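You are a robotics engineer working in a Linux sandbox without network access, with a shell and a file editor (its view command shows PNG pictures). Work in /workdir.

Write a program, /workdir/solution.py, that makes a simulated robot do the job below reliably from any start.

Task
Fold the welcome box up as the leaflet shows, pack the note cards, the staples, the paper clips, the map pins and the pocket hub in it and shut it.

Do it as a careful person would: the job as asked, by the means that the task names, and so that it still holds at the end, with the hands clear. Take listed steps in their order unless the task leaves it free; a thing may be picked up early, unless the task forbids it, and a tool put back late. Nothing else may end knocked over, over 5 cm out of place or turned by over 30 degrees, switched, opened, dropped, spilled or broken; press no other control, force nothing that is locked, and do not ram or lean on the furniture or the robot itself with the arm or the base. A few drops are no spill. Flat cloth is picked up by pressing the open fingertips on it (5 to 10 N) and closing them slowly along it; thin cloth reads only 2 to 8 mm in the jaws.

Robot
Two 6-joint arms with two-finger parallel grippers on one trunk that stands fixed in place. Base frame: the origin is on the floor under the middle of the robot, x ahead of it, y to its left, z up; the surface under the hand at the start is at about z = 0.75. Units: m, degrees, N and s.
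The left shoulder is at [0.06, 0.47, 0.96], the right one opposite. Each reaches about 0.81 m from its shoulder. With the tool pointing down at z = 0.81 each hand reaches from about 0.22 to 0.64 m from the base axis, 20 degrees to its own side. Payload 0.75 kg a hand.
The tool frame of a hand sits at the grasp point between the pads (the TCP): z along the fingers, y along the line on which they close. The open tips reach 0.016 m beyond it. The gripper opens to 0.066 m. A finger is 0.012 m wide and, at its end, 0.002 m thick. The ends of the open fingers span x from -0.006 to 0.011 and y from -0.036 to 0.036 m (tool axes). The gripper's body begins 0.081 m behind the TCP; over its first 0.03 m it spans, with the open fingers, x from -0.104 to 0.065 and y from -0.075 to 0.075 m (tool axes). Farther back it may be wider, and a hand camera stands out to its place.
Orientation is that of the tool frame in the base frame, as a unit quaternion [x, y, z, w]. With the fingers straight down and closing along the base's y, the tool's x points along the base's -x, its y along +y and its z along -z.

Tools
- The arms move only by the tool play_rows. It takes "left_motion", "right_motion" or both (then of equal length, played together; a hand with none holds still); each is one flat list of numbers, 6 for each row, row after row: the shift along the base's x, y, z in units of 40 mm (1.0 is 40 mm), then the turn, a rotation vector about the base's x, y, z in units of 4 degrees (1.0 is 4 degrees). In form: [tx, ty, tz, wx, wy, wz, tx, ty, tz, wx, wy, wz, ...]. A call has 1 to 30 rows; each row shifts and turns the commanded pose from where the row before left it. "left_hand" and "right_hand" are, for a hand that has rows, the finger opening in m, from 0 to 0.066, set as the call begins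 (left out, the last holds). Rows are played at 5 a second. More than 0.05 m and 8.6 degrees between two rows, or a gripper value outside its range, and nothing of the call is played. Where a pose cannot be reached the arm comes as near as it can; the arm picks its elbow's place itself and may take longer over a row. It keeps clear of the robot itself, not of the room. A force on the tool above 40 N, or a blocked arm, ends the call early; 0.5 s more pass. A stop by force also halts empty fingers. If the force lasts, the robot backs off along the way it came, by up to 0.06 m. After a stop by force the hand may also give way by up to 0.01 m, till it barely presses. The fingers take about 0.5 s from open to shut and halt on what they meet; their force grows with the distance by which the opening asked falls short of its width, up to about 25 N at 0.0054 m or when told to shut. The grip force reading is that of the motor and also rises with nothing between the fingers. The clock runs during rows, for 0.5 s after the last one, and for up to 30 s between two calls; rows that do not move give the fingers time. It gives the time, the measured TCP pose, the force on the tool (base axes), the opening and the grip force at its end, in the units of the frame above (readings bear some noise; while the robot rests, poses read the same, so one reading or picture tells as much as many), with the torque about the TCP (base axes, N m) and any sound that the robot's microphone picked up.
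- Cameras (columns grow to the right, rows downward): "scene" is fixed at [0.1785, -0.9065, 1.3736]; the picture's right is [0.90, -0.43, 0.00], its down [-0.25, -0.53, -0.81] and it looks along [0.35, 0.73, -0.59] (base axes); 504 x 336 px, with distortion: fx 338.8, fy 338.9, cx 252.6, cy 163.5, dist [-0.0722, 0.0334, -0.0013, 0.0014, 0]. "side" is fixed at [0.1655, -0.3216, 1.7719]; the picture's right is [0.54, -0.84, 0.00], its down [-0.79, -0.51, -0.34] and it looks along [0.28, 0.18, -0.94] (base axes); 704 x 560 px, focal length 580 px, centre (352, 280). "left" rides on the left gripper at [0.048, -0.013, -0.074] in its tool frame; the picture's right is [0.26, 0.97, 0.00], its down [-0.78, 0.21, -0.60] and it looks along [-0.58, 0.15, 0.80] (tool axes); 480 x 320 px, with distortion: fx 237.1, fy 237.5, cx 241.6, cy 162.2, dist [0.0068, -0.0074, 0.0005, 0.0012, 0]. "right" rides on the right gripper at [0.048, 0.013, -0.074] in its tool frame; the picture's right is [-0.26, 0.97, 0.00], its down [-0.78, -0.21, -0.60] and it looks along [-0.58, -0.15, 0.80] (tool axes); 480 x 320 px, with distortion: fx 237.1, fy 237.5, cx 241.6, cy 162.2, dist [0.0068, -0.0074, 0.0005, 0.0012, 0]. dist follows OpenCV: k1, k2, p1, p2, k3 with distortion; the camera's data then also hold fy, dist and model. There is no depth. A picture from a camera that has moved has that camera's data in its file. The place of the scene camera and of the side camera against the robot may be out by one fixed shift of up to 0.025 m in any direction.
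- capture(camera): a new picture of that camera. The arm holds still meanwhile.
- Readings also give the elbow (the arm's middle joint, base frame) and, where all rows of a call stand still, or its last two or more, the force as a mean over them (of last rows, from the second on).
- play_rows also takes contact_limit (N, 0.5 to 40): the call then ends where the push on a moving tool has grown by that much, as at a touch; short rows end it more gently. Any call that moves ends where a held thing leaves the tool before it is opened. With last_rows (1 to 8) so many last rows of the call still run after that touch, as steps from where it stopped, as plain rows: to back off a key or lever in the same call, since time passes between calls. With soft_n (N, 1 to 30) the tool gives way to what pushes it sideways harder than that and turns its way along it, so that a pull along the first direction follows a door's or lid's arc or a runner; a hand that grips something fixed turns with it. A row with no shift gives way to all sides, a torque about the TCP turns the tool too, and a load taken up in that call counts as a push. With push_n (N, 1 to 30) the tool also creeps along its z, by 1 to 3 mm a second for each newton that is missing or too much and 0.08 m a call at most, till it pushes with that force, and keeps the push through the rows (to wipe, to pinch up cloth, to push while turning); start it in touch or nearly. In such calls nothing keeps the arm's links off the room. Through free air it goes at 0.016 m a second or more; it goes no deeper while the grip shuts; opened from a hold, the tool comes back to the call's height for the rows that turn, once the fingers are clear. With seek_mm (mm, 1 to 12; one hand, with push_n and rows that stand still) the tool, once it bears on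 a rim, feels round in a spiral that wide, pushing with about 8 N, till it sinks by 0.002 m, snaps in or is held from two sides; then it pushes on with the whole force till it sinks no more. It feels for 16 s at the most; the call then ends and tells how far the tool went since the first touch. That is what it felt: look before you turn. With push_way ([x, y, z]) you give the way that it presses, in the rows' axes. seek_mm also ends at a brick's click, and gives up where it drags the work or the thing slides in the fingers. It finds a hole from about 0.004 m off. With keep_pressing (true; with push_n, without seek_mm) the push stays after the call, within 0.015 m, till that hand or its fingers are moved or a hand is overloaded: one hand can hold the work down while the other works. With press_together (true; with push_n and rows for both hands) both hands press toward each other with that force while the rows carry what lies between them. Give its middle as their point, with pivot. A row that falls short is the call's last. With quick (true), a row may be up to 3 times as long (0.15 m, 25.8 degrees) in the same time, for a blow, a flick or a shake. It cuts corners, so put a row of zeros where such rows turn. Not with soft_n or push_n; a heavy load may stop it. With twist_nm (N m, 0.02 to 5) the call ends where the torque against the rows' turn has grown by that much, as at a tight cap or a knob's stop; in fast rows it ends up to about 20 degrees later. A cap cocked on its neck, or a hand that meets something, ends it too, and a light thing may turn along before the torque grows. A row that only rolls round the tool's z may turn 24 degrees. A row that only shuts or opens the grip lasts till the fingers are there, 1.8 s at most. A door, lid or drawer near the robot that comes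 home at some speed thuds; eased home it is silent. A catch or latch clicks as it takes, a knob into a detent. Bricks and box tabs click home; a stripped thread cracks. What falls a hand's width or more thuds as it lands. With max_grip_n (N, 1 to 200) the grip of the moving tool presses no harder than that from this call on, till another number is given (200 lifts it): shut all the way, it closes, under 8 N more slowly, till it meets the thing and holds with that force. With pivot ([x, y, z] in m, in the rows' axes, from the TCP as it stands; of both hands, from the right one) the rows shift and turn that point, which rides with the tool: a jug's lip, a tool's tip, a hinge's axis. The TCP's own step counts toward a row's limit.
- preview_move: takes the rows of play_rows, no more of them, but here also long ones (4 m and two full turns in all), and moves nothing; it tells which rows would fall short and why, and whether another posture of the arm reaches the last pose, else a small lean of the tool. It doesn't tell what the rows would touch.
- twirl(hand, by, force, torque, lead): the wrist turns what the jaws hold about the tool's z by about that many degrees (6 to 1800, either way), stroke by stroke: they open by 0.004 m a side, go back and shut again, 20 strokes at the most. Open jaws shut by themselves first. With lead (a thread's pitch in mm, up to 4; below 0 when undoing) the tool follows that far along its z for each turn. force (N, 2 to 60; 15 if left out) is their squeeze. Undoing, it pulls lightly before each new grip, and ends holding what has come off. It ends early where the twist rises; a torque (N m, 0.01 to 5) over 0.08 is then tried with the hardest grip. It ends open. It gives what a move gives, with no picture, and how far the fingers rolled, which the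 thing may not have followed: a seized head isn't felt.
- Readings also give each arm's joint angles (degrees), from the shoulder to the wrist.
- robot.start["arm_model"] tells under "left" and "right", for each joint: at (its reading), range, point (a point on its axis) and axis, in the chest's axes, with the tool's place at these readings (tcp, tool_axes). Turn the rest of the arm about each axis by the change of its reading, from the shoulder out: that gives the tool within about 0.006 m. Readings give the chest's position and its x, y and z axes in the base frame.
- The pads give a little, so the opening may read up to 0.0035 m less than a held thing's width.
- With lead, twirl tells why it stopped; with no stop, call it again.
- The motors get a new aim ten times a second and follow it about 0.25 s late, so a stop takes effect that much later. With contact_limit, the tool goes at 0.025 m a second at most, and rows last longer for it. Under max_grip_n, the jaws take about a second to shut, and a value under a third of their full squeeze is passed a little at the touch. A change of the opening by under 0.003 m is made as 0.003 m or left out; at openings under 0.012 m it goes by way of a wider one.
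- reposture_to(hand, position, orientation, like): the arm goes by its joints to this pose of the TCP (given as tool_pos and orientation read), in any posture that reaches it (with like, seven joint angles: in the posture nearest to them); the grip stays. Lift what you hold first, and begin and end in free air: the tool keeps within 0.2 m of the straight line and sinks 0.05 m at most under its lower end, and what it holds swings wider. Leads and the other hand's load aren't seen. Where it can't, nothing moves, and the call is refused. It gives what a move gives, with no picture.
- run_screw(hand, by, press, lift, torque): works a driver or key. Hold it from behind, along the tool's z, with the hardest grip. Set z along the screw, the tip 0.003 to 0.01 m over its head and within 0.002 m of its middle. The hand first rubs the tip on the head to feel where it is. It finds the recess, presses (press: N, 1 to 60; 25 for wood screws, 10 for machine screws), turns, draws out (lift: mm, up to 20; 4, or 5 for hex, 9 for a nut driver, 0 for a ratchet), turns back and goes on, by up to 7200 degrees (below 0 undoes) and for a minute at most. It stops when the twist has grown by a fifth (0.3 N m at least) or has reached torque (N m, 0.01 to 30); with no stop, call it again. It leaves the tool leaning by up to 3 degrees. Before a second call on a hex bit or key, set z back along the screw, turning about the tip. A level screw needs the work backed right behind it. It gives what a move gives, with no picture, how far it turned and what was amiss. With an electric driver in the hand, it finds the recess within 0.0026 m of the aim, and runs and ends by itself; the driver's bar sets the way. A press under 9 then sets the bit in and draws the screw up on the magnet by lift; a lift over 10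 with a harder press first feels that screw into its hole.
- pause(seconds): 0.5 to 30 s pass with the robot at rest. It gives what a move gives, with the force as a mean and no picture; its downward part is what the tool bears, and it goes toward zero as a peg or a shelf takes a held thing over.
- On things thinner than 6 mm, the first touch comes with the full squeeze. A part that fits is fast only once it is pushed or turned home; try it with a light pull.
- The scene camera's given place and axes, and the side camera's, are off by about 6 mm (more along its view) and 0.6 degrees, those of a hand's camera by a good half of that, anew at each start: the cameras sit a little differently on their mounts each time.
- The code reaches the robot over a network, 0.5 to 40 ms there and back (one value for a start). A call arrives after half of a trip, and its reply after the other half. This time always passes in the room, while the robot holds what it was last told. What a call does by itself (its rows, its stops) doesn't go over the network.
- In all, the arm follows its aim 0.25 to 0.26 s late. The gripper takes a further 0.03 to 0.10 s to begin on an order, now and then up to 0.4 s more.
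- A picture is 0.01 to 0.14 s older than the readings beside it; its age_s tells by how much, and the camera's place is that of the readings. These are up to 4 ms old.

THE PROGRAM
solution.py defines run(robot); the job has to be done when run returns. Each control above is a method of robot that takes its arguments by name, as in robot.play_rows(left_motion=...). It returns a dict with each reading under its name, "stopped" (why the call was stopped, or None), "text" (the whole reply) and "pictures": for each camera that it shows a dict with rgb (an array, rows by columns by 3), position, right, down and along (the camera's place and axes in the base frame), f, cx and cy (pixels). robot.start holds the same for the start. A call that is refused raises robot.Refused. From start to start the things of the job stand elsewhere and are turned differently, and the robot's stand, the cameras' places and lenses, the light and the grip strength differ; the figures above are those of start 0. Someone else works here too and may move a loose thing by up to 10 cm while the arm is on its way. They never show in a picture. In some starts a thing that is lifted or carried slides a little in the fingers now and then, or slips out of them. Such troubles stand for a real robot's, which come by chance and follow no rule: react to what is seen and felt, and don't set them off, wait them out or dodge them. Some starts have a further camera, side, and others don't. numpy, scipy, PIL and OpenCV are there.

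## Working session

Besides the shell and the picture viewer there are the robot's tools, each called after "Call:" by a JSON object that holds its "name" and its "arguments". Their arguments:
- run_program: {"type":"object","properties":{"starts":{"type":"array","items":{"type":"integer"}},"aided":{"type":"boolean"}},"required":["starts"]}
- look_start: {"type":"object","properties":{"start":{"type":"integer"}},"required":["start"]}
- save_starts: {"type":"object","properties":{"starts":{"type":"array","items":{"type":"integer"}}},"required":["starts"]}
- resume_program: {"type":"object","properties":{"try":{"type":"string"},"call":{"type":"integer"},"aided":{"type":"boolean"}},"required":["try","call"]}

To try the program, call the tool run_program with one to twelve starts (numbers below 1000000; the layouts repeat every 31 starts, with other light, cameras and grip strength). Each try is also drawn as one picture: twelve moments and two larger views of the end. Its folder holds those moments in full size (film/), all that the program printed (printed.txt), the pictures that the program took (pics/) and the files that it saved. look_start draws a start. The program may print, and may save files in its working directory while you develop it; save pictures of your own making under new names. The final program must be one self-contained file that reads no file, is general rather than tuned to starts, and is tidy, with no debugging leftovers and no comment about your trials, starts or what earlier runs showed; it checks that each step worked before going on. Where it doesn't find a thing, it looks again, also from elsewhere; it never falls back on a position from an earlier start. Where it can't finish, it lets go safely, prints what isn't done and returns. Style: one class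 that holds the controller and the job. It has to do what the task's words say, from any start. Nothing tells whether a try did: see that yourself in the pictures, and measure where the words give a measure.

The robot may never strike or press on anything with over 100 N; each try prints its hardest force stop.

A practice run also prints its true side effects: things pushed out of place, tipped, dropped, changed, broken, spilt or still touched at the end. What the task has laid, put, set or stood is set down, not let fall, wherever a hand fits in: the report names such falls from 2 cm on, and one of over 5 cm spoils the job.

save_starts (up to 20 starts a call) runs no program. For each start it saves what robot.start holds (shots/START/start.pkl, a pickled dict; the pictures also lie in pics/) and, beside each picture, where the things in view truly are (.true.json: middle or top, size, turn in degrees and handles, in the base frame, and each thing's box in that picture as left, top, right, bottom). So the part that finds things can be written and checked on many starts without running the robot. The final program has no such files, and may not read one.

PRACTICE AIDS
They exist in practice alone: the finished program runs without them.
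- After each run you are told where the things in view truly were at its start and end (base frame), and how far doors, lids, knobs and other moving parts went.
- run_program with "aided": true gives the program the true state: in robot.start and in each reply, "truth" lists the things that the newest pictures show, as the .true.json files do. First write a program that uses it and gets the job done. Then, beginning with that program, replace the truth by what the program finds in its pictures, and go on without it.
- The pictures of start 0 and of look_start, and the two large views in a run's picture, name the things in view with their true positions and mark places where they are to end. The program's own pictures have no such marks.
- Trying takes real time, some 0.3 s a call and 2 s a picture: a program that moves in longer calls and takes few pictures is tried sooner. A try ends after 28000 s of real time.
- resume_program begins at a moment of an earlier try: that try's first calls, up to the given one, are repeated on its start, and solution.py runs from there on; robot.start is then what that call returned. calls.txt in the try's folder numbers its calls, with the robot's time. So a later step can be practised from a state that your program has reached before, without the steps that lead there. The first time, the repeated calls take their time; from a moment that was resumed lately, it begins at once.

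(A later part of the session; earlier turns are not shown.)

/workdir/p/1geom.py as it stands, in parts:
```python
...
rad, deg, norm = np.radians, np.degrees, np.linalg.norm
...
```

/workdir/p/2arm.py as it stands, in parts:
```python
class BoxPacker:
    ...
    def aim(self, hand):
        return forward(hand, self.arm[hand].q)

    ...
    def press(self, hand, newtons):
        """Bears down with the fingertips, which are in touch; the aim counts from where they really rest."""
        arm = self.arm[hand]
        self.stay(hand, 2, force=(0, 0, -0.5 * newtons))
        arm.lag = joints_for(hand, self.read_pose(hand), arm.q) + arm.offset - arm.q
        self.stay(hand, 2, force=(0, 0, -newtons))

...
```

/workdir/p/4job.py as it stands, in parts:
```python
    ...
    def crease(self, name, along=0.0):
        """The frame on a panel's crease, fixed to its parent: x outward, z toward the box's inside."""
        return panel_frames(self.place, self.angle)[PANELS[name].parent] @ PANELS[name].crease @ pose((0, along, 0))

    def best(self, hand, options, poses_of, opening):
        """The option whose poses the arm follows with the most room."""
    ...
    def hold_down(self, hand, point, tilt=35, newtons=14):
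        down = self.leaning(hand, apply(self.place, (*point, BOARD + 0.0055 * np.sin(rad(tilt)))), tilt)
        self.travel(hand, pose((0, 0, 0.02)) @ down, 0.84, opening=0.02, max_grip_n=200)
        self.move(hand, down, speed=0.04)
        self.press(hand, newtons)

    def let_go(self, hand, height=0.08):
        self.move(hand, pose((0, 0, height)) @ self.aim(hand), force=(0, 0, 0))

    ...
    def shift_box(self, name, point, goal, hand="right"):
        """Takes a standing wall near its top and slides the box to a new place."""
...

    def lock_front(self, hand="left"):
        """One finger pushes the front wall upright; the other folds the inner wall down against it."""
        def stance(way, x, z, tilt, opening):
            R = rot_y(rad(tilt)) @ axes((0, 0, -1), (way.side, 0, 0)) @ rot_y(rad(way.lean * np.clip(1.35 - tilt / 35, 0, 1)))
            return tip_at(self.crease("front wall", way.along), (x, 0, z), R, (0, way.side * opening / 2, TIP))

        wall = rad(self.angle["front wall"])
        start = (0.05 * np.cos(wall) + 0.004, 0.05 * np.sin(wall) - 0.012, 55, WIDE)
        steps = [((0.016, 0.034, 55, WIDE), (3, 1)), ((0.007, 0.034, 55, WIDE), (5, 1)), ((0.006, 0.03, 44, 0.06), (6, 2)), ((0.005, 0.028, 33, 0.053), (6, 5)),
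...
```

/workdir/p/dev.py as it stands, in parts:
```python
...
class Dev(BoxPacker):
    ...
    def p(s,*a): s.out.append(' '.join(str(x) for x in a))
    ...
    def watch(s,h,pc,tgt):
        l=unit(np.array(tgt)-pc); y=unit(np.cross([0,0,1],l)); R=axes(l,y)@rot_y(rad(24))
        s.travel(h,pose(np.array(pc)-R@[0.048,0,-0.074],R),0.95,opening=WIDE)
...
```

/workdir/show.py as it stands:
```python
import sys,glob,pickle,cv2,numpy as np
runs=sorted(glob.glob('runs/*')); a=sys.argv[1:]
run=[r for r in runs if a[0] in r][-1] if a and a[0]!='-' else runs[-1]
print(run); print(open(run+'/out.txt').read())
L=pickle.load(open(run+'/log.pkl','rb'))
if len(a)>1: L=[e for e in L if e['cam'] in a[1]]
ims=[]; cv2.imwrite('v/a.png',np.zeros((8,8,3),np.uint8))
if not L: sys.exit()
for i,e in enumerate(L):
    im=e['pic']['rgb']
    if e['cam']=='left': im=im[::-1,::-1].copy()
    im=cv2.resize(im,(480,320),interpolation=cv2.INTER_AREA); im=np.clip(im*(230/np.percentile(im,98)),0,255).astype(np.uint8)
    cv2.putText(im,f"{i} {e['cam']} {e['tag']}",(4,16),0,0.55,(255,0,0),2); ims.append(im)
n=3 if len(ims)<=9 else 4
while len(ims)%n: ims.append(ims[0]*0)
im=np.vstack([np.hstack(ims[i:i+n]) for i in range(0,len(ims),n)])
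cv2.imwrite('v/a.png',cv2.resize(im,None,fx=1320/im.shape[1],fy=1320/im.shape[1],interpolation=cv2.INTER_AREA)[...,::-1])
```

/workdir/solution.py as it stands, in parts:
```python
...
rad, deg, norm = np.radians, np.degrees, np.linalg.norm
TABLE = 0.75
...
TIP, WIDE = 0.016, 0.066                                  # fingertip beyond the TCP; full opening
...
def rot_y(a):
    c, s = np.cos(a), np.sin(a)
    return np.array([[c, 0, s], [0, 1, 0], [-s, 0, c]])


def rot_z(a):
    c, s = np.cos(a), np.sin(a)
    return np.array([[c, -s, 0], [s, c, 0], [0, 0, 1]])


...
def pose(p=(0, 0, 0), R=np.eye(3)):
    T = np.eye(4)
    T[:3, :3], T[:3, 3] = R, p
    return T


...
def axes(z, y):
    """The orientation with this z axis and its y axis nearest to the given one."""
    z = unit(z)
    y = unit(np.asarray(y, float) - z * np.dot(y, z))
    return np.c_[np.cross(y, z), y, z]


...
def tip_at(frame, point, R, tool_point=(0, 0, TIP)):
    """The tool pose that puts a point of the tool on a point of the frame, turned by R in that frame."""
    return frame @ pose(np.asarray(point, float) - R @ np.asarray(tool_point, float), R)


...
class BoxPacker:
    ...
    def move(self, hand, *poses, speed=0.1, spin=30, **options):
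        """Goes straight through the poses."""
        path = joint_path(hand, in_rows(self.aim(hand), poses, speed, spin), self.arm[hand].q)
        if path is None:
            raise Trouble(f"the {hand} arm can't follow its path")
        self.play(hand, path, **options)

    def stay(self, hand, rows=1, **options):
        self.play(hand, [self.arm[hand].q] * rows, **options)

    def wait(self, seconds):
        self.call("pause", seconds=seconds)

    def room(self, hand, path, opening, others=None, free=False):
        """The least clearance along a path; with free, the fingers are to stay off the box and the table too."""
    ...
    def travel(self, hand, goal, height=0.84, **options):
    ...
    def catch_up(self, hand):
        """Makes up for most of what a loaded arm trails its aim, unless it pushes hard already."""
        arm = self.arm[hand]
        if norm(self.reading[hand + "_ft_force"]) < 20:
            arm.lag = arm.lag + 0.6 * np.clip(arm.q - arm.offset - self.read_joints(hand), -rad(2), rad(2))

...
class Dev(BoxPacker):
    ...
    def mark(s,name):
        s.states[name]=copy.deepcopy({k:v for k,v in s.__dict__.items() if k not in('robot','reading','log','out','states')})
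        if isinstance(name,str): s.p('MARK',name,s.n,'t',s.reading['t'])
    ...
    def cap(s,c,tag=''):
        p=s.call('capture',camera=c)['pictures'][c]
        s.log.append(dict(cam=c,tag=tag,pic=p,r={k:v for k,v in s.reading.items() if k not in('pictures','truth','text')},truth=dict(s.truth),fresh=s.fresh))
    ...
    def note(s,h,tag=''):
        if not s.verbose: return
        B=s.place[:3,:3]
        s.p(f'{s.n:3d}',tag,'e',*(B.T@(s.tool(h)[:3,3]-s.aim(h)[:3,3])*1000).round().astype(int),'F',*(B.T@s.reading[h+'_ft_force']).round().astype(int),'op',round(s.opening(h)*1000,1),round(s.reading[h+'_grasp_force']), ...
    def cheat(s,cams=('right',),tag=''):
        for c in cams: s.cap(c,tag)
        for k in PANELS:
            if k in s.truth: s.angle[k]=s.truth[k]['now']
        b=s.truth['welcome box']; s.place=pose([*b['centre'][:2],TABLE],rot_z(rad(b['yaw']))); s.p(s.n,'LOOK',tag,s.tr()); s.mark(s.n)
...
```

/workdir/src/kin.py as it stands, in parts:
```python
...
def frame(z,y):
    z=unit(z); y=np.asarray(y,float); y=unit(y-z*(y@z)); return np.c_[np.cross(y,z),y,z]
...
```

```bash
cd /workdir
python3 - <<'EOF'
import re
s=open('p/4job.py').read()
i=s.index('    def lock_front')
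open('src/old_lock.py','w').write(s[i:])
s=s[:i]+'''    def straddle(self, way, x, z, tilt, opening):
        """The outer fingertip at this place against the front crease, the tool tilted away from the box."""
        R = rot_y(rad(tilt)) @ axes((0, 0, -1), (way.side, 0, 0)) @ rot_y(rad(way.lean * np.clip(1 - tilt / 45, 0, 1)))
        return tip_at(way.frame, (x, 0, z), R, (0, way.side * opening / 2, TIP))

    def straddle_way(self, hand, steps):
        ways = [Rec(side=side, lean=lean, frame=self.crease("front wall", along))
                for side in (1, -1) for lean in (0, 20, -20, 35, -35) for along in (0.025,)]
        return self.best(hand, ways, lambda w: [self.straddle(w, *step) for step in steps], WIDE)

    def raise_front(self, hand="left"):
        def step(wall, top):
            a, b = rad(wall), rad(wall + top)
            return 0.048 * np.cos(a) + 0.031 * np.cos(b) + 0.0014 * np.sin(b), 0.048 * np.sin(a) + 0.031 * np.sin(b) - 0.0014 * np.cos(b), 50, 0.04

        top = self.angle["wall top"]
        walls = np.linspace(0, 80, 9)
        steps = [(0.108, 0.006, 50, 0.04), (0.078, 0.006, 50, 0.04)] + [step(a, top + 14) for a in walls]
        way = self.straddle_way(hand, steps)
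        self.travel(hand, self.straddle(way, 0.125, 0.03, 50, 0.04), 0.86, opening=0.04, max_grip_n=200)
        self.move(hand, *[self.straddle(way, *s) for s in steps[:2]], speed=0.05)
        self.cap('right'); self.note(hand, "under")
        for a, s in zip(walls, steps[2:]):
            self.move(hand, self.straddle(way, *s), speed=0.04, force=way.frame[:3, :3] @ rot_y(-rad(a + 15)) @ (0, 0, 4))
            self.catch_up(hand)
            self.cap('right'); self.note(hand, f"raise {a} room {self.room(hand, [self.arm[hand].q], 0.04):.3f} R{self.reading['right_ft_force']}")
        self.wait(6)
        self.move(hand, self.straddle(way, 0.085, 0.055, 50, 0.04), force=(0, 0, 0))

    def lock_front(self, hand="left"):
        """One finger rolls the inner wall over and down; the other holds the front wall upright against it."""
        steps = [((0.11, 0.022, 50, 0.058), (0, 0)), ((0.06, 0.022, 50, 0.058), (2, 0)), ((0.03, 0.024, 50, 0.058), (4, 0)),
                 ((0.015, 0.024, 50, 0.058), (5, 2)), ((0.004, 0.024, 50, 0.058), (5, 3)),
                 ((0.003, 0.025, 38, 0.054), (4, 5)), ((0.003, 0.026, 25, 0.051), (3, 8)), ((0.003, 0.024, 17, 0.047), (2, 9)),
                 ((0.003, 0.021, 10, 0.042), (2, 8)), ((0.003, 0.016, 3, 0.035), (2, 5)), ((0.002, 0.011, -4, 0.026), (2, 3))]
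        way = self.straddle_way(hand, [step for step, _ in steps])
        self.lockway = way
        self.move(hand, self.straddle(way, *steps[0][0]), opening=0.058, max_grip_n=200)
        out = way.frame[:3, :3]
        for step, (inward, down) in steps[1:]:
            self.move(hand, self.straddle(way, *step), speed=0.03, spin=14, force=out @ (-inward, 0, -down), opening=step[3])
            self.catch_up(hand)
            self.cap('right'); self.note(hand, f"lock {step} room {self.room(hand, [self.arm[hand].q], step[3]):.3f} R{self.reading['right_ft_force']}")
            self.mark(self.n)
        self.stay(hand, 3, opening=0)
        self.cap('right'); self.note(hand, "squeezed")
        self.mark(self.n)
'''
open('p/4job.py','w').write(s)
EOF
cat > p/x.py <<'EOF'
STATE=('053_start29',240)
def job(d):
    d.shift_box('right side',0.02,pose((0.40,-0.175,TABLE),rot_z(rad(160)))); d.cheat(('left',))
    d.hold_down('right',(-0.025,0.02),50,19); d.cheat(('left','right'))
    d.raise_front(); d.cheat(('left','right'))
EOF
./mk; grep -n "STATE" -A8 runs/053_start29/solution.py | tail -12
```

```text
675-    except Exception: d.p(traceback.format_exc()[-700:])
676-    d.p('real',round(time.time()-t0),'calls',d.n)
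677-    pickle.dump(d.log,open('log.pkl','wb')); pickle.dump(d.states,open('states.pkl','wb')); open('out.txt','w').write('\n'.join(d.out)+'\n')
678:STATE=('036_start29',225)
679-def job(d):
680-    way=d.pinch_way('wall top',55); way.pin=.02
681-    for k in range(4):
682-        d.stroke(way,'wall top',.054,150); d.cheat(('right',))
683-        if d.angle['wall top']>72: break
684-    way=d.pinch_way('front wall',55)
685-    for k in range(3):
686-        d.stroke(way,'front wall',.050,86); d.cheat(('right',))
```

Call:
{"name": "resume_program", "arguments": {"try": "053_start29", "call": 240, "aided": true}}

```text
start 29: the program ran to its end; ended at 574 s after 41 calls; force stops 0; side effects: kit box is still touched; picture: runs/059_start29/film.png
truly, at the start (base frame, m): welcome box middle [0.407, -0.18, 0.751], turned 160.0 degrees; note cards middle [0.367, 0.118, 0.763], turned 119.0 degrees; welcome box inside top [0.406, -0.181, 0.753], turned 160.0 degrees; staples middle [0.456, 0.13, 0.762], turned -156.0 degrees; paper clips middle [0.426, 0.189, 0.764], turned -151.0 degrees; map pins middle [0.545, 0.169, 0.764], turned -158.0 degrees; pocket hub middle [0.514, 0.229, 0.762], turned -152.0 degrees; welcome box right front ear middle [0.326, -0.036, 0.751], turned to -0.0 degrees (shut 90.0, open 0.0); welcome box right side middle [0.289, -0.137, 0.751], turned to 0.0 degrees (shut 90.0, open 0.0); welcome box right back ear middle [0.253, -0.235, 0.751], turned to 0.0 degrees (shut 90.0, open 0.0); welcome box front wall middle [0.443, -0.08, 0.751], turned to -0.0 degrees (shut 90.0, open 0.0); goods tray middle [0.455, 0.161, 0.754], turned 116.0 degrees; welcome box wall top middle [0.452, -0.055, 0.751], turned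 to -0.0 degrees (shut 90.0, open 0.0); welcome box inner wall middle [0.462, -0.029, 0.751], turned to -0.0 degrees (shut 90.0, open 0.0); welcome box back wall middle [0.37, -0.279, 0.751], turned to -0.0 degrees (shut 90.0, open 0.0); welcome box right lid wing middle [0.226, -0.337, 0.751], turned to 0.0 degrees (shut 90.0, open 0.0)
truly, at the end (base frame, m): welcome box middle [0.401, -0.175, 0.751], turned 160.0 degrees; note cards middle [0.367, 0.118, 0.763], turned 119.0 degrees; welcome box inside top [0.401, -0.177, 0.753], turned 160.0 degrees; staples middle [0.456, 0.13, 0.762], turned -156.0 degrees; paper clips middle [0.426, 0.189, 0.764], turned -151.0 degrees; map pins middle [0.545, 0.169, 0.764], turned -158.0 degrees; pocket hub middle [0.514, 0.229, 0.762], turned -152.0 degrees; welcome box inner wall middle [0.444, -0.058, 0.814], turned to 1.5 degrees (shut 90.0, open 0.0); welcome box wall top middle [0.442, -0.066, 0.788], turned to 27.8 degrees (shut 90.0, open 0.0); welcome box left back ear middle [0.446, -0.276, 0.777], turned to 88.1 degrees (shut 90.0, open 0.0); welcome box back wall middle [0.365, -0.275, 0.752], turned to 0.0 degrees (shut 90.0, open 0.0); welcome box left side middle [0.498, -0.211, 0.776], turned to 85.7 degrees (shut 90.0, open 0.0); welcome box front wall middle [0.435, -0.083, 0.768], turned to 44.3 degrees (shut 90.0, open 0.0); welcome box right back ear middle [0.3, -0.222, 0.78], turned to 88.8 degrees (shut 90.0, open 0.0); welcome box right front ear middle [0.358, -0.07, 0.78], turned to 78.7 degrees (shut 90.0, open 0.0); welcome box left front ear middle [0.498, -0.127, 0.778], turned to 88.4 degrees (shut 90.0, open 0.0)
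truly, parts that move: welcome box right front ear turns from 90 (shut) to 0 (open) degrees: -0 at the start, -0 to 87.4 on the way, 78.7 at the end; welcome box right side turns from 90 (shut) to 0 (open) degrees: 0 at the start, 0 to 82 on the way, 81.7 at the end; welcome box right back ear turns from 90 (shut) to 0 (open) degrees: 0 at the start, 0 to 88.8 on the way, 88.8 at the end; welcome box front wall turns from 90 (shut) to 0 (open) degrees: -0 at the start, -0.1 to 79.9 on the way, 44.3 at the end; welcome box wall top turns from 90 (shut) to 0 (open) degrees: -0 at the start, -0 to 51.5 on the way, 27.8 at the end; welcome box inner wall turns from 90 (shut) to 0 (open) degrees: -0 at the start, -1.1 to 14.9 on the way, 1.5 at the end; welcome box back wall turns from 90 (shut) to 0 (open) degrees: -0 at the start, -0.1 to -0 on the way, 0 at the end; welcome box right lid wing turns from 90 (shut) to 0 (open) degrees: 0 at the start, 0 to 0.7 on the way, 0.7 at the end
```

```bash
cd /workdir; python3 show.py
```

```text
runs/059_start29
247 LOOK  box 0.401 -0.175 160 
255 LOOK  box 0.401 -0.175 160 
259 under e -1 0 0 F 5 -3 1 op 40.1 0 box 0.401 -0.175 160 
261 raise 0.0 room 0.035 R[-1.2, -0.6, 25.2] e -2 5 11 F 0 -1 -4 op 40.5 1 box 0.401 -0.175 160  fw=12 wt=34 iw=2
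263 raise 10.0 room 0.047 R[-0.9, -0.6, 25.3] e -2 2 4 F 0 -2 -6 op 40.5 1 box 0.401 -0.175 160  fw=15 wt=37
265 raise 20.0 room 0.059 R[-1.3, 0.2, 24.9] e 0 0 1 F 0 -2 -5 op 40.5 1 box 0.401 -0.175 160  fw=20 wt=39 iw=4
267 raise 30.0 room 0.069 R[-1.3, -0.8, 24.7] e 0 1 2 F -1 -3 -4 op 40.5 1 box 0.401 -0.175 160  fw=30
269 raise 40.0 room 0.068 R[-1.1, -0.4, 25.6] e 0 0 0 F -1 -3 -3 op 40.5 1 box 0.401 -0.175 160  fw=38 wt=41
271 raise 50.0 room 0.066 R[-1.5, -1.0, 23.5] e 3 3 -4 F 7 -7 2 op 40.1 1 box 0.401 -0.175 160  fw=50 wt=43 iw=5
273 raise 60.0 room 0.064 R[-1.3, -0.2, 23.5] e 4 5 -2 F 7 -7 3 op 40.1 0 box 0.401 -0.175 160  rfe=83 fw=61
275 raise 70.0 room 0.058 R[-1.8, 0.1, 25.3] e 2 2 -2 F 7 -7 3 op 40.1 0 box 0.401 -0.175 160  rfe=85 fw=69
277 raise 80.0 room 0.046 R[0.0, 0.0, 24.7] e 2 3 -2 F 7 -5 2 op 40.1 0 box 0.401 -0.175 160  rfe=87 fw=80
281 LOOK  box 0.401 -0.175 160  rfe=79 fw=44 wt=28 iw=2
real 57 calls 281
```

```bash
cd /workdir; cat > p/x.py <<'EOF'
STATE=('059_start29',281)
def job(d):
    d.lock_front(); d.cheat(('left','right'))
EOF
./mk
```

```text
(no output)
```

Call:
{"name": "resume_program", "arguments": {"try": "059_start29", "call": 281, "aided": true}}

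```text
start 29: the program ran to its end; ended at 595 s after 27 calls; force stops 0; side effects: kit box is still touched; kit box front is still touched; kit box inner is still touched; picture: runs/060_start29/film.png
truly, at the start (base frame, m): welcome box middle [0.407, -0.18, 0.751], turned 160.0 degrees; note cards middle [0.367, 0.118, 0.763], turned 119.0 degrees; welcome box inside top [0.406, -0.181, 0.753], turned 160.0 degrees; staples middle [0.456, 0.13, 0.762], turned -156.0 degrees; paper clips middle [0.426, 0.189, 0.764], turned -151.0 degrees; map pins middle [0.545, 0.169, 0.764], turned -158.0 degrees; pocket hub middle [0.514, 0.229, 0.762], turned -152.0 degrees; welcome box right front ear middle [0.326, -0.036, 0.751], turned to -0.0 degrees (shut 90.0, open 0.0); welcome box right side middle [0.289, -0.137, 0.751], turned to 0.0 degrees (shut 90.0, open 0.0); welcome box right back ear middle [0.253, -0.235, 0.751], turned to 0.0 degrees (shut 90.0, open 0.0); welcome box front wall middle [0.443, -0.08, 0.751], turned to -0.0 degrees (shut 90.0, open 0.0); goods tray middle [0.455, 0.161, 0.754], turned 116.0 degrees; welcome box wall top middle [0.452, -0.055, 0.751], turned to -0.0 degrees (shut 90.0, open 0.0); welcome box inner wall middle [0.462, -0.029, 0.751], turned to -0.0 degrees (shut 90.0, open 0.0); welcome box back wall middle [0.37, -0.279, 0.751], turned to -0.0 degrees (shut 90.0, open 0.0); welcome box right lid wing middle [0.226, -0.337, 0.751], turned to 0.0 degrees (shut 90.0, open 0.0)
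truly, at the end (base frame, m): welcome box middle [0.402, -0.183, 0.751], turned 160.0 degrees; note cards middle [0.367, 0.118, 0.763], turned 119.0 degrees; welcome box inside top [0.401, -0.185, 0.753], turned 160.0 degrees; staples middle [0.456, 0.13, 0.762], turned -156.0 degrees; paper clips middle [0.426, 0.189, 0.764], turned -151.0 degrees; map pins middle [0.545, 0.169, 0.764], turned -158.0 degrees; pocket hub middle [0.514, 0.229, 0.762], turned -152.0 degrees; welcome box wall top middle [0.429, -0.11, 0.799], turned to 91.9 degrees (shut 90.0, open 0.0); welcome box inner wall middle [0.425, -0.121, 0.777], turned to 66.6 degrees (shut 90.0, open 0.0); welcome box front wall middle [0.43, -0.107, 0.776], turned to 90.5 degrees (shut 90.0, open 0.0); welcome box left back ear middle [0.445, -0.283, 0.775], turned to 88.0 degrees (shut 90.0, open 0.0); welcome box back wall middle [0.365, -0.282, 0.752], turned to 0.0 degrees (shut 90.0, open 0.0); welcome box left side middle [0.497, -0.218, 0.776], turned to 89.9 degrees (shut 90.0, open 0.0); welcome box right side middle [0.307, -0.148, 0.776], turned to 90.1 degrees (shut 90.0, open 0.0); welcome box right back ear middle [0.305, -0.231, 0.775], turned to 88.6 degrees (shut 90.0, open 0.0); welcome box left front ear middle [0.497, -0.135, 0.776], turned to 90.0 degrees (shut 90.0, open 0.0)
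truly, parts that move: welcome box right front ear turns from 90 (shut) to 0 (open) degrees: -0 at the start, -0 to 99.3 on the way, 90 at the end; welcome box right side turns from 90 (shut) to 0 (open) degrees: 0 at the start, 0 to 90.1 on the way, 90.1 at the end; welcome box right back ear turns from 90 (shut) to 0 (open) degrees: 0 at the start, 0 to 88.8 on the way, 88.6 at the end; welcome box front wall turns from 90 (shut) to 0 (open) degrees: -0 at the start, -0 to 91.5 on the way, 90.5 at the end; welcome box wall top turns from 90 (shut) to 0 (open) degrees: -0 at the start, -0 to 97 on the way, 91.9 at the end; welcome box inner wall turns from 90 (shut) to 0 (open) degrees: -0 at the start, -1.1 to 66.6 on the way, 66.6 at the end; welcome box back wall turns from 90 (shut) to 0 (open) degrees: -0 at the start, -0.1 to -0 on the way, 0 at the end; welcome box right lid wing turns from 90 (shut) to 0 (open) degrees: 0 at the start, 0 to 0.7 on the way, 0.7 at the end
```

```bash
cd /workdir; python3 show.py
```

```text
runs/060_start29
284 lock (0.06, 0.022, 50, 0.058) room 0.045 R[-1.4, -0.9, 23.5] e 3 6 2 F 6 -4 3 op 57.8 0 box 0.401 -0.175 160  rfe=84 fw=68 wt=29
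286 lock (0.03, 0.024, 50, 0.058) room 0.029 R[-1.1, -1.0, 23.3] e 5 9 3 F 7 -5 2 op 57.8 0 box 0.401 -0.175 160  rfe=94 fw=91 wt=34 lfe=91
288 lock (0.015, 0.024, 50, 0.058) room 0.018 R[-1.2, -1.1, 24.6] e 3 2 -1 F 7 -8 4 op 57.8 0 box 0.401 -0.175 160  rfe=98 wt=46 iw=6 lfe=100
290 lock (0.004, 0.024, 50, 0.058) room 0.013 R[-0.6, -0.1, 23.7] e 1 1 -1 F 8 -8 6 op 57.8 0 box 0.401 -0.175 160  rfe=99 wt=51 iw=10 lfe=110
292 lock (0.003, 0.025, 38, 0.054) room 0.004 R[0.0, -0.1, 25.0] e -1 -1 -2 F 1 -3 5 op 54.1 1 box 0.401 -0.175 160  wt=56 iw=24 lfe=107
294 lock (0.003, 0.026, 25, 0.051) room 0.001 R[-1.3, 0.3, 24.8] e -1 -4 -2 F 0 -2 7 op 51.3 0 box 0.401 -0.175 160  rfe=97 rs=85 iw=48
296 lock (0.003, 0.024, 17, 0.047) room -0.005 R[0.2, -0.6, 26.0] e 1 -1 -3 F 1 -1 4 op 47.9 0 box 0.401 -0.175 160  rfe=93 rs=87 wt=73 iw=45 ls=87
298 lock (0.003, 0.021, 10, 0.042) room -0.001 R[-1.0, -0.7, 26.2] e 2 0 -2 F 4 -5 4 op 42.5 0 box 0.401 -0.175 160  rs=89 fw=89 wt=84 ls=89
299 STOP stopped in row 4 (left hand): the held thing left the tool; the commanded pose is now the measured one
299 NOTE stopped in row 4 (left hand) : the held thing left the tool; the commanded pose is now the measured one
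301 lock (0.003, 0.016, 3, 0.035) room 0.001 R[0.7, 0.1, 17.9] e 0 1 6 F 8 -8 -2 op 35.0 5 box 0.401 -0.176 160  rfe=90 wt=94 iw=44
302 STOP stopped in row 3 (left hand): the held thing left the tool; the commanded pose is now the measured one
302 NOTE stopped in row 3 (left hand) : the held thing left the tool; the commanded pose is now the measured one
304 lock (0.002, 0.011, -4, 0.026) room -0.007 R[0.4, 0.4, 17.2] e -4 5 13 F 8 -7 2 op 26.9 5 box 0.402 -0.18 160  rs=90 wt=97 iw=52 ls=90
306 squeezed e -6 5 14 F 2 -3 8 op 20.1 31 box 0.402 -0.183 160  fw=90 wt=92 iw=66
308 LOOK  box 0.402 -0.183 160 
real 33 calls 308
```

```bash
cd /workdir; cat > p/x.py <<'EOF'
STATE=('060_start29',304)
def job(d):
    h='left'; way=d.lockway; way.frame=d.crease('front wall',0.025)
    for step in [(0.002,0.016,-4,0.026),(0.002,0.011,-4,0.026),(0.002,0.008,-4,0.026)]:
        d.move(h,d.straddle(way,*step),speed=0.03); d.catch_up(h); d.cap('right'); d.note(h,f'{step}')
    d.stay(h); d.mark(d.n)
    d.stay(h,3,opening=0); d.cap('right'); d.note(h,'sq'); d.mark(d.n)
    d.wait(4); d.cap('right'); d.note(h,'wait'); d.mark(d.n)
    for t in (0,4,8,12):
        d.move(h,d.straddle(way,0.002,0.008,t,0.02),spin=6); d.cap('right'); d.note(h,f'shear {t}'); d.mark(d.n)
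    d.cheat(('left','right'))
EOF
./mk; python3 - <<'EOF'
import pickle,sys
sys.path.insert(0,'.')
print(list(pickle.load(open('/workdir/runs/060_start29/states.pkl','rb')).keys()))
EOF
```

```text
[284, 286, 288, 290, 292, 294, 296, 298, 301, 304, 306, 308]
```

Call:
{"name": "resume_program", "arguments": {"try": "060_start29", "call": 304, "aided": true}}

```text
start 29: the program ran to its end; ended at 609 s after 21 calls; force stops 0; side effects: kit box is still touched; kit box front is still touched; kit box inner is still touched; picture: runs/061_start29/film.png
truly, at the start (base frame, m): welcome box middle [0.407, -0.18, 0.751], turned 160.0 degrees; note cards middle [0.367, 0.118, 0.763], turned 119.0 degrees; welcome box inside top [0.406, -0.181, 0.753], turned 160.0 degrees; staples middle [0.456, 0.13, 0.762], turned -156.0 degrees; paper clips middle [0.426, 0.189, 0.764], turned -151.0 degrees; map pins middle [0.545, 0.169, 0.764], turned -158.0 degrees; pocket hub middle [0.514, 0.229, 0.762], turned -152.0 degrees; welcome box right front ear middle [0.326, -0.036, 0.751], turned to -0.0 degrees (shut 90.0, open 0.0); welcome box right side middle [0.289, -0.137, 0.751], turned to 0.0 degrees (shut 90.0, open 0.0); welcome box right back ear middle [0.253, -0.235, 0.751], turned to 0.0 degrees (shut 90.0, open 0.0); welcome box front wall middle [0.443, -0.08, 0.751], turned to -0.0 degrees (shut 90.0, open 0.0); goods tray middle [0.455, 0.161, 0.754], turned 116.0 degrees; welcome box wall top middle [0.452, -0.055, 0.751], turned to -0.0 degrees (shut 90.0, open 0.0); welcome box inner wall middle [0.462, -0.029, 0.751], turned to -0.0 degrees (shut 90.0, open 0.0); welcome box back wall middle [0.37, -0.279, 0.751], turned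 to -0.0 degrees (shut 90.0, open 0.0); welcome box right lid wing middle [0.226, -0.337, 0.751], turned to 0.0 degrees (shut 90.0, open 0.0)
truly, at the end (base frame, m): welcome box middle [0.4, -0.181, 0.752], turned 160.0 degrees; note cards middle [0.367, 0.118, 0.763], turned 119.0 degrees; welcome box inside top [0.4, -0.182, 0.753], turned 160.0 degrees; staples middle [0.456, 0.13, 0.762], turned -156.0 degrees; paper clips middle [0.426, 0.189, 0.764], turned -151.0 degrees; map pins middle [0.545, 0.169, 0.764], turned -158.0 degrees; pocket hub middle [0.514, 0.229, 0.762], turned -152.0 degrees; welcome box right front ear middle [0.36, -0.082, 0.776], turned to 89.6 degrees (shut 90.0, open 0.0); welcome box front wall middle [0.429, -0.104, 0.776], turned to 89.7 degrees (shut 90.0, open 0.0); welcome box inner wall middle [0.426, -0.11, 0.778], turned to 106.9 degrees (shut 90.0, open 0.0); welcome box wall top middle [0.428, -0.107, 0.801], turned to 71.8 degrees (shut 90.0, open 0.0); welcome box left back ear middle [0.443, -0.281, 0.776], turned to 88.0 degrees (shut 90.0, open 0.0); welcome box back wall middle [0.363, -0.28, 0.752], turned to -0.0 degrees (shut 90.0, open 0.0); welcome box left side middle [0.496, -0.216, 0.776], turned to 88.4 degrees (shut 90.0, open 0.0); welcome box right side middle [0.305, -0.145, 0.776], turned to 89.9 degrees (shut 90.0, open 0.0); welcome box right back ear middle [0.303, -0.228, 0.776], turned to 88.6 degrees (shut 90.0, open 0.0)
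truly, parts that move: welcome box right front ear turns from 90 (shut) to 0 (open) degrees: -0 at the start, -0 to 99.3 on the way, 89.6 at the end; welcome box right side turns from 90 (shut) to 0 (open) degrees: 0 at the start, 0 to 90.1 on the way, 89.9 at the end; welcome box right back ear turns from 90 (shut) to 0 (open) degrees: 0 at the start, 0 to 88.8 on the way, 88.6 at the end; welcome box front wall turns from 90 (shut) to 0 (open) degrees: -0 at the start, -0 to 91.5 on the way, 89.7 at the end; welcome box wall top turns from 90 (shut) to 0 (open) degrees: -0 at the start, -0 to 97.7 on the way, 71.8 at the end; welcome box inner wall turns from 90 (shut) to 0 (open) degrees: -0 at the start, -0 to 108.3 on the way, 106.9 at the end; welcome box back wall turns from 90 (shut) to 0 (open) degrees: -0 at the start, -0 to -0 on the way, -0 at the end; welcome box right lid wing turns from 90 (shut) to 0 (open) degrees: 0 at the start, 0 to 0 on the way, 0 at the end
```

```bash
cd /workdir; python3 show.py
```

```text
runs/061_start29
306 (0.002, 0.016, -4, 0.026) e -5 5 9 F -8 7 -3 op 26.9 4 box 0.402 -0.181 160 
308 (0.002, 0.011, -4, 0.026) e -5 5 14 F -1 1 4 op 26.9 4 box 0.402 -0.181 160 
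310 (0.002, 0.008, -4, 0.026) e -5 4 15 F -2 2 7 op 26.2 2 box 0.402 -0.181 160  iw=55
313 sq e -3 1 8 F 5 -6 13 op 17.0 27 box 0.402 -0.181 160  fw=90 wt=73 iw=95
315 wait e -3 -1 7 F 1 -2 11 op 8.5 26 box 0.402 -0.183 160  wt=72 iw=108 ls=88
317 shear 0 e -2 1 6 F -11 10 2 op 8.2 26 box 0.402 -0.183 160 
319 shear 4 e -1 2 5 F -11 8 1 op 8.8 27 box 0.401 -0.182 160 
321 shear 8 e -1 2 4 F -11 9 2 op 9.5 30 box 0.401 -0.182 160 
323 shear 12 e 2 1 2 F -8 9 3 op 11.6 33 box 0.4 -0.181 160  iw=107
325 LOOK  box 0.4 -0.181 160 
real 28 calls 325
```

```bash
cd /workdir
cat > p/x.py <<'EOF'
STATE=('061_start29',315)
def job(d):
    h='left'; way=d.lockway; way.frame=d.crease('front wall',0.025)
    for t in (-8,-12):
        d.move(h,d.straddle(way,0.002,0.008,t,0.02),spin=6); d.cap('right'); d.note(h,f'shear {t}'); d.mark(d.n)
    d.move(h,d.straddle(way,0.002,0.008,-2,0.02),spin=10); d.cap('right'); d.note(h,f'back'); d.mark(d.n)
    for o in (0.012,0.015):
        d.stay(h,2,opening=o); d.cap('right'); d.note(h,f'open {o}'); d.mark(d.n)
    d.cheat(('left','right'))
EOF
./mk
```

```text
(no output)
```

Call:
{"name": "resume_program", "arguments": {"try": "061_start29", "call": 315, "aided": true}}

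```text
start 29: the program ran to its end; ended at 603 s after 0 calls; force stops 0; side effects: kit box is still touched; kit box front is still touched; kit box inner is still touched; picture: runs/062_start29/film.png
truly, at the start (base frame, m): welcome box middle [0.407, -0.18, 0.751], turned 160.0 degrees; note cards middle [0.367, 0.118, 0.763], turned 119.0 degrees; welcome box inside top [0.406, -0.181, 0.753], turned 160.0 degrees; staples middle [0.456, 0.13, 0.762], turned -156.0 degrees; paper clips middle [0.426, 0.189, 0.764], turned -151.0 degrees; map pins middle [0.545, 0.169, 0.764], turned -158.0 degrees; pocket hub middle [0.514, 0.229, 0.762], turned -152.0 degrees; welcome box right front ear middle [0.326, -0.036, 0.751], turned to -0.0 degrees (shut 90.0, open 0.0); welcome box right side middle [0.289, -0.137, 0.751], turned to 0.0 degrees (shut 90.0, open 0.0); welcome box right back ear middle [0.253, -0.235, 0.751], turned to 0.0 degrees (shut 90.0, open 0.0); welcome box front wall middle [0.443, -0.08, 0.751], turned to -0.0 degrees (shut 90.0, open 0.0); goods tray middle [0.455, 0.161, 0.754], turned 116.0 degrees; welcome box wall top middle [0.452, -0.055, 0.751], turned to -0.0 degrees (shut 90.0, open 0.0); welcome box inner wall middle [0.462, -0.029, 0.751], turned to -0.0 degrees (shut 90.0, open 0.0); welcome box back wall middle [0.37, -0.279, 0.751], turned to -0.0 degrees (shut 90.0, open 0.0); welcome box right lid wing middle [0.226, -0.337, 0.751], turned to 0.0 degrees (shut 90.0, open 0.0)
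truly, at the end (base frame, m): welcome box middle [0.402, -0.183, 0.751], turned 160.0 degrees; note cards middle [0.367, 0.118, 0.763], turned 119.0 degrees; welcome box inside top [0.401, -0.184, 0.753], turned 160.0 degrees; staples middle [0.456, 0.13, 0.762], turned -156.0 degrees; paper clips middle [0.426, 0.189, 0.764], turned -151.0 degrees; map pins middle [0.545, 0.169, 0.764], turned -158.0 degrees; pocket hub middle [0.514, 0.229, 0.762], turned -152.0 degrees; welcome box inner wall middle [0.427, -0.112, 0.778], turned to 108.3 degrees (shut 90.0, open 0.0); welcome box front wall middle [0.43, -0.106, 0.776], turned to 90.5 degrees (shut 90.0, open 0.0); welcome box wall top middle [0.428, -0.11, 0.801], turned to 71.8 degrees (shut 90.0, open 0.0); welcome box left back ear middle [0.445, -0.283, 0.776], turned to 88.0 degrees (shut 90.0, open 0.0); welcome box back wall middle [0.365, -0.282, 0.751], turned to 0.0 degrees (shut 90.0, open 0.0); welcome box left side middle [0.498, -0.218, 0.776], turned to 88.4 degrees (shut 90.0, open 0.0); welcome box right side middle [0.306, -0.148, 0.776], turned to 89.9 degrees (shut 90.0, open 0.0); welcome box right back ear middle [0.305, -0.231, 0.775], turned to 88.6 degrees (shut 90.0, open 0.0); welcome box left front ear middle [0.497, -0.134, 0.776], turned to 90.0 degrees (shut 90.0, open 0.0)
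truly, parts that move: welcome box right front ear turns from 90 (shut) to 0 (open) degrees: -0 at the start, -0 to -0 on the way, -0 at the end; welcome box right side turns from 90 (shut) to 0 (open) degrees: 0 at the start, 0 to 90.1 on the way, 89.9 at the end; welcome box right back ear turns from 90 (shut) to 0 (open) degrees: 0 at the start, 0 to 88.6 on the way, 88.6 at the end; welcome box front wall turns from 90 (shut) to 0 (open) degrees: -0 at the start, -0 to 90.5 on the way, 90.5 at the end; welcome box wall top turns from 90 (shut) to 0 (open) degrees: -0 at the start, -0 to 97.7 on the way, 71.8 at the end; welcome box inner wall turns from 90 (shut) to 0 (open) degrees: -0 at the start, -0 to 108.3 on the way, 108.3 at the end; welcome box back wall turns from 90 (shut) to 0 (open) degrees: -0 at the start, -0 to -0 on the way, 0 at the end; welcome box right lid wing turns from 90 (shut) to 0 (open) degrees: 0 at the start, 0 to 0 on the way, 0 at the end
```

```bash
cd /workdir; python3 show.py
```

```text
runs/062_start29
Traceback (most recent call last):
  File "solution.py", line 700, in run
    try: job(d)
         ~~~^^^
  File "solution.py", line 708, in job
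    d.move(h,d.straddle(way,0.002,0.008,t,0.02),spin=6); d.cap('right'); d.note(h,f'shear {t}'); d.mark(d.n)
    ~~~~~~^^^^^^^^^^^^^^^^^^^^^^^^^^^^^^^^^^^^^^^^^^^^^
  File "solution.py", line 370, in move
    raise Trouble(f"the {hand} arm can't follow its path")
<run_path>.Trouble: the left arm can't follow its path

real 0 calls 315
```

```bash
cd /workdir; cat > p/x.py <<'EOF'
STATE=('061_start29',315)
def job(d):
    h='left'; way=d.lockway; way.frame=d.crease('front wall',0.025)
    d.p(deg(d.arm[h].q), d.arm[h].force, way.lean, way.side)
    f=d.arm[h].force.copy()
    for n in (6,12,18):
        d.stay(h,4,force=f+(0,0,-n)); d.cap('right'); d.note(h,f'down {n}'); d.mark(d.n)
    d.stay(h,4,force=f+(0,0,5)); d.cap('right'); d.note(h,f'back'); d.mark(d.n)
    for o in (0.012,0.016):
        d.stay(h,2,opening=o); d.cap('right'); d.note(h,f'open {o}'); d.mark(d.n)
    d.cheat(('left','right'))
EOF
./mk
```

```text
(no output)
```

Call:
{"name": "resume_program", "arguments": {"try": "061_start29", "call": 315, "aided": true}}

```text
start 29: the program ran to its end; ended at 611 s after 14 calls; force stops 0; side effects: kit box is still touched; picture: runs/063_start29/film.png
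truly, at the start (base frame, m): welcome box middle [0.407, -0.18, 0.751], turned 160.0 degrees; note cards middle [0.367, 0.118, 0.763], turned 119.0 degrees; welcome box inside top [0.406, -0.181, 0.753], turned 160.0 degrees; staples middle [0.456, 0.13, 0.762], turned -156.0 degrees; paper clips middle [0.426, 0.189, 0.764], turned -151.0 degrees; map pins middle [0.545, 0.169, 0.764], turned -158.0 degrees; pocket hub middle [0.514, 0.229, 0.762], turned -152.0 degrees; welcome box right front ear middle [0.326, -0.036, 0.751], turned to -0.0 degrees (shut 90.0, open 0.0); welcome box right side middle [0.289, -0.137, 0.751], turned to 0.0 degrees (shut 90.0, open 0.0); welcome box right back ear middle [0.253, -0.235, 0.751], turned to 0.0 degrees (shut 90.0, open 0.0); welcome box front wall middle [0.443, -0.08, 0.751], turned to -0.0 degrees (shut 90.0, open 0.0); goods tray middle [0.455, 0.161, 0.754], turned 116.0 degrees; welcome box wall top middle [0.452, -0.055, 0.751], turned to -0.0 degrees (shut 90.0, open 0.0); welcome box inner wall middle [0.462, -0.029, 0.751], turned to -0.0 degrees (shut 90.0, open 0.0); welcome box back wall middle [0.37, -0.279, 0.751], turned to -0.0 degrees (shut 90.0, open 0.0); welcome box right lid wing middle [0.226, -0.337, 0.751], turned to 0.0 degrees (shut 90.0, open 0.0)
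truly, at the end (base frame, m): welcome box middle [0.402, -0.183, 0.751], turned 160.0 degrees; note cards middle [0.367, 0.118, 0.763], turned 119.0 degrees; welcome box inside top [0.401, -0.184, 0.753], turned 160.0 degrees; staples middle [0.456, 0.13, 0.762], turned -156.0 degrees; paper clips middle [0.426, 0.189, 0.764], turned -151.0 degrees; map pins middle [0.545, 0.169, 0.764], turned -158.0 degrees; pocket hub middle [0.514, 0.229, 0.762], turned -152.0 degrees; welcome box right front ear middle [0.361, -0.084, 0.776], turned to 89.6 degrees (shut 90.0, open 0.0); welcome box inner wall middle [0.427, -0.113, 0.778], turned to 102.4 degrees (shut 90.0, open 0.0); welcome box front wall middle [0.43, -0.106, 0.776], turned to 89.6 degrees (shut 90.0, open 0.0); welcome box wall top middle [0.428, -0.109, 0.8], turned to 76.5 degrees (shut 90.0, open 0.0); welcome box left back ear middle [0.445, -0.283, 0.776], turned to 88.0 degrees (shut 90.0, open 0.0); welcome box back wall middle [0.365, -0.282, 0.751], turned to 0.0 degrees (shut 90.0, open 0.0); welcome box left side middle [0.497, -0.218, 0.776], turned to 88.6 degrees (shut 90.0, open 0.0); welcome box right side middle [0.306, -0.148, 0.776], turned to 89.9 degrees (shut 90.0, open 0.0); welcome box right back ear middle [0.304, -0.231, 0.776], turned to 88.6 degrees (shut 90.0, open 0.0)
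truly, parts that move: welcome box right front ear turns from 90 (shut) to 0 (open) degrees: -0 at the start, -0 to 89.9 on the way, 89.6 at the end; welcome box right side turns from 90 (shut) to 0 (open) degrees: 0 at the start, 0 to 89.9 on the way, 89.9 at the end; welcome box right back ear turns from 90 (shut) to 0 (open) degrees: 0 at the start, 0 to 88.6 on the way, 88.6 at the end; welcome box front wall turns from 90 (shut) to 0 (open) degrees: -0 at the start, -0 to 90.5 on the way, 89.6 at the end; welcome box wall top turns from 90 (shut) to 0 (open) degrees: -0 at the start, -0 to 76.5 on the way, 76.5 at the end; welcome box inner wall turns from 90 (shut) to 0 (open) degrees: -0 at the start, -0 to 108.3 on the way, 102.4 at the end; welcome box back wall turns from 90 (shut) to 0 (open) degrees: -0 at the start, -0 to -0 on the way, 0 at the end; welcome box right lid wing turns from 90 (shut) to 0 (open) degrees: 0 at the start, 0 to 0 on the way, 0 at the end
```

```bash
cd /workdir; python3 show.py
```

```text
runs/063_start29
[-67.7055  65.768   42.4904  34.6972  54.3785 -62.7396] [-0.684  -1.8794 -3.    ] -35 1
317 down 6 e -3 -2 7 F -3 1 14 op 8.5 26 box 0.402 -0.183 160 
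319 down 12 e -3 -2 7 F -7 5 18 op 8.5 26 box 0.402 -0.183 160 
321 down 18 e -3 -2 6 F -10 6 23 op 8.5 26 box 0.402 -0.183 160  wt=74 iw=106
323 back e -2 -2 6 F 0 0 -3 op 8.5 26 box 0.402 -0.183 160 
325 open 0.012 e -2 -1 7 F 0 -1 2 op 11.6 0 box 0.402 -0.183 160  wt=76 iw=103
327 open 0.016 e -1 -2 7 F 3 -5 2 op 15.6 0 box 0.402 -0.183 160 
329 LOOK  box 0.402 -0.183 160 
real 14 calls 329
```

```bash
cd /workdir
cat > p/x.py <<'EOF'
STATE=('063_start29',329)
def job(d):
    h='left'
    d.move(h,d.aim(h)@pose((0,0,-0.08)),force=(0,0,0),opening=0.025)
    d.watch('left',np.array([0.36,0.03,0.98]),(0.41,-0.15,0.77))
    h='right'; d.let_go(h); d.cheat(('left',))
    fr=d.crease('front wall')
    def at(s,z): return tip_at(fr,(-0.006,0,z),axes((0,0,-1),(0,s,0)))
    s=d.best(h,(1,-1),lambda s:[at(s,.09),at(s,.05)],0)
    d.travel(h,at(s,.07),0.86,opening=0.02,max_grip_n=200)
    d.move(h,at(s,.051),speed=0.03)
    d.press(h,10); d.cap('left'); d.note(h,'10')
    for n in (16,22,28):
        d.stay(h,4,force=(0,0,-n)); d.cap('left'); d.note(h,f'down {n}'); d.mark(d.n)
    d.wait(5); d.cap('left'); d.note(h,'wait')
    d.let_go(h)
    d.cheat(('left','right'))
EOF
./mk
```

```text
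(no output)
```

Call:
{"name": "resume_program", "arguments": {"try": "063_start29", "call": 329, "aided": true}}

```text
start 29: the program ran to its end; ended at 621 s after 6 calls; force stops 0; side effects: none; picture: runs/064_start29/film.png
truly, at the start (base frame, m): welcome box middle [0.407, -0.18, 0.751], turned 160.0 degrees; note cards middle [0.367, 0.118, 0.763], turned 119.0 degrees; welcome box inside top [0.406, -0.181, 0.753], turned 160.0 degrees; staples middle [0.456, 0.13, 0.762], turned -156.0 degrees; paper clips middle [0.426, 0.189, 0.764], turned -151.0 degrees; map pins middle [0.545, 0.169, 0.764], turned -158.0 degrees; pocket hub middle [0.514, 0.229, 0.762], turned -152.0 degrees; welcome box right front ear middle [0.326, -0.036, 0.751], turned to -0.0 degrees (shut 90.0, open 0.0); welcome box right side middle [0.289, -0.137, 0.751], turned to 0.0 degrees (shut 90.0, open 0.0); welcome box right back ear middle [0.253, -0.235, 0.751], turned to 0.0 degrees (shut 90.0, open 0.0); welcome box front wall middle [0.443, -0.08, 0.751], turned to -0.0 degrees (shut 90.0, open 0.0); goods tray middle [0.455, 0.161, 0.754], turned 116.0 degrees; welcome box wall top middle [0.452, -0.055, 0.751], turned to -0.0 degrees (shut 90.0, open 0.0); welcome box inner wall middle [0.462, -0.029, 0.751], turned to -0.0 degrees (shut 90.0, open 0.0); welcome box back wall middle [0.37, -0.279, 0.751], turned to -0.0 degrees (shut 90.0, open 0.0); welcome box right lid wing middle [0.226, -0.337, 0.751], turned to 0.0 degrees (shut 90.0, open 0.0)
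truly, at the end (base frame, m): welcome box middle [0.401, -0.183, 0.752], turned 160.0 degrees; note cards middle [0.367, 0.118, 0.763], turned 119.0 degrees; welcome box inside top [0.4, -0.185, 0.753], turned 160.0 degrees; staples middle [0.456, 0.13, 0.762], turned -156.0 degrees; paper clips middle [0.426, 0.189, 0.764], turned -151.0 degrees; map pins middle [0.545, 0.169, 0.764], turned -158.0 degrees; pocket hub middle [0.514, 0.229, 0.762], turned -152.0 degrees; welcome box wall top middle [0.427, -0.11, 0.8], turned to 78.2 degrees (shut 90.0, open 0.0); welcome box left back ear middle [0.445, -0.283, 0.776], turned to 88.0 degrees (shut 90.0, open 0.0); welcome box left side middle [0.497, -0.218, 0.776], turned to 88.7 degrees (shut 90.0, open 0.0); welcome box inner wall middle [0.426, -0.113, 0.777], turned to 100.7 degrees (shut 90.0, open 0.0); welcome box front wall middle [0.428, -0.106, 0.776], turned to 89.5 degrees (shut 90.0, open 0.0); welcome box right back ear middle [0.304, -0.233, 0.776], turned to 88.5 degrees (shut 90.0, open 0.0); welcome box back wall middle [0.365, -0.283, 0.752], turned to 0.0 degrees (shut 90.0, open 0.0); welcome box right side middle [0.305, -0.149, 0.776], turned to 89.8 degrees (shut 90.0, open 0.0); welcome box lid middle [0.331, -0.378, 0.752], turned to -0.0 degrees (shut 90.0, open 0.0)
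truly, parts that move: welcome box right front ear turns from 90 (shut) to 0 (open) degrees: -0 at the start, -0 to 89.9 on the way, 89.6 at the end; welcome box right side turns from 90 (shut) to 0 (open) degrees: 0 at the start, 0 to 89.9 on the way, 89.8 at the end; welcome box right back ear turns from 90 (shut) to 0 (open) degrees: 0 at the start, 0 to 88.6 on the way, 88.5 at the end; welcome box front wall turns from 90 (shut) to 0 (open) degrees: -0 at the start, -0 to 90.5 on the way, 89.5 at the end; welcome box wall top turns from 90 (shut) to 0 (open) degrees: -0 at the start, -0 to 78.2 on the way, 78.2 at the end; welcome box inner wall turns from 90 (shut) to 0 (open) degrees: -0 at the start, -0 to 108.3 on the way, 100.7 at the end; welcome box back wall turns from 90 (shut) to 0 (open) degrees: -0 at the start, -0 to -0 on the way, 0 at the end; welcome box right lid wing turns from 90 (shut) to 0 (open) degrees: 0 at the start, 0 to 0 on the way, 0 at the end
```

```bash
cd /workdir; python3 show.py
```

```text
runs/064_start29
333 LOOK  box 0.401 -0.183 160  wt=78 iw=101
, hand=hand, position=T[:3, 3].tolist(),
                      orientation=Rotation.from_matrix(T[:3, :3]).as_quat().tolist(),
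                      like=np.insert(deg((q - arm.offset) * JOINT_SIGN[hand]), 2, 0).tolist())
  File "solution.py", line 664, in call
    s.n+=1; return s.take(super().call(control,**a))
                          ~~~~~~~~~~~~^^^^^^^^^^^^^
  File "solution.py", line 285, in call
    reply = getattr(self.robot, control)(**arguments)
           ~~~~~~~~~~~~^^
Refused: it found no way there; nothing moved

real 11 calls 335
```

View /workdir/v/a.png

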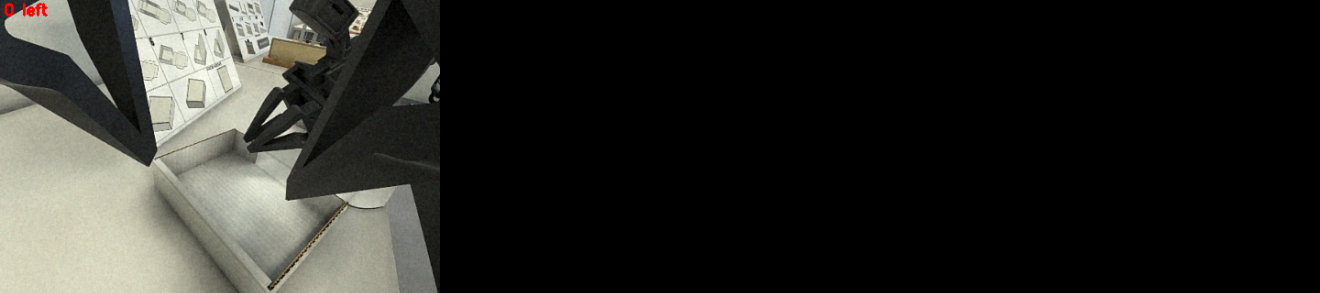

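```bash
cd /workdir; sed -i 's/np.array(\[0.36,0.03,0.98\])/np.array([0.40,0.17,1.0])/' p/x.py; sed -i 's/^    d.travel(h,at(s,.07)/    d.p(deg(d.arm[h].q),deg(joints_for(h,at(s,.07))))\n    d.travel(h,at(s,.07)/' p/x.py; ./mk
```

```text
(no output)
```

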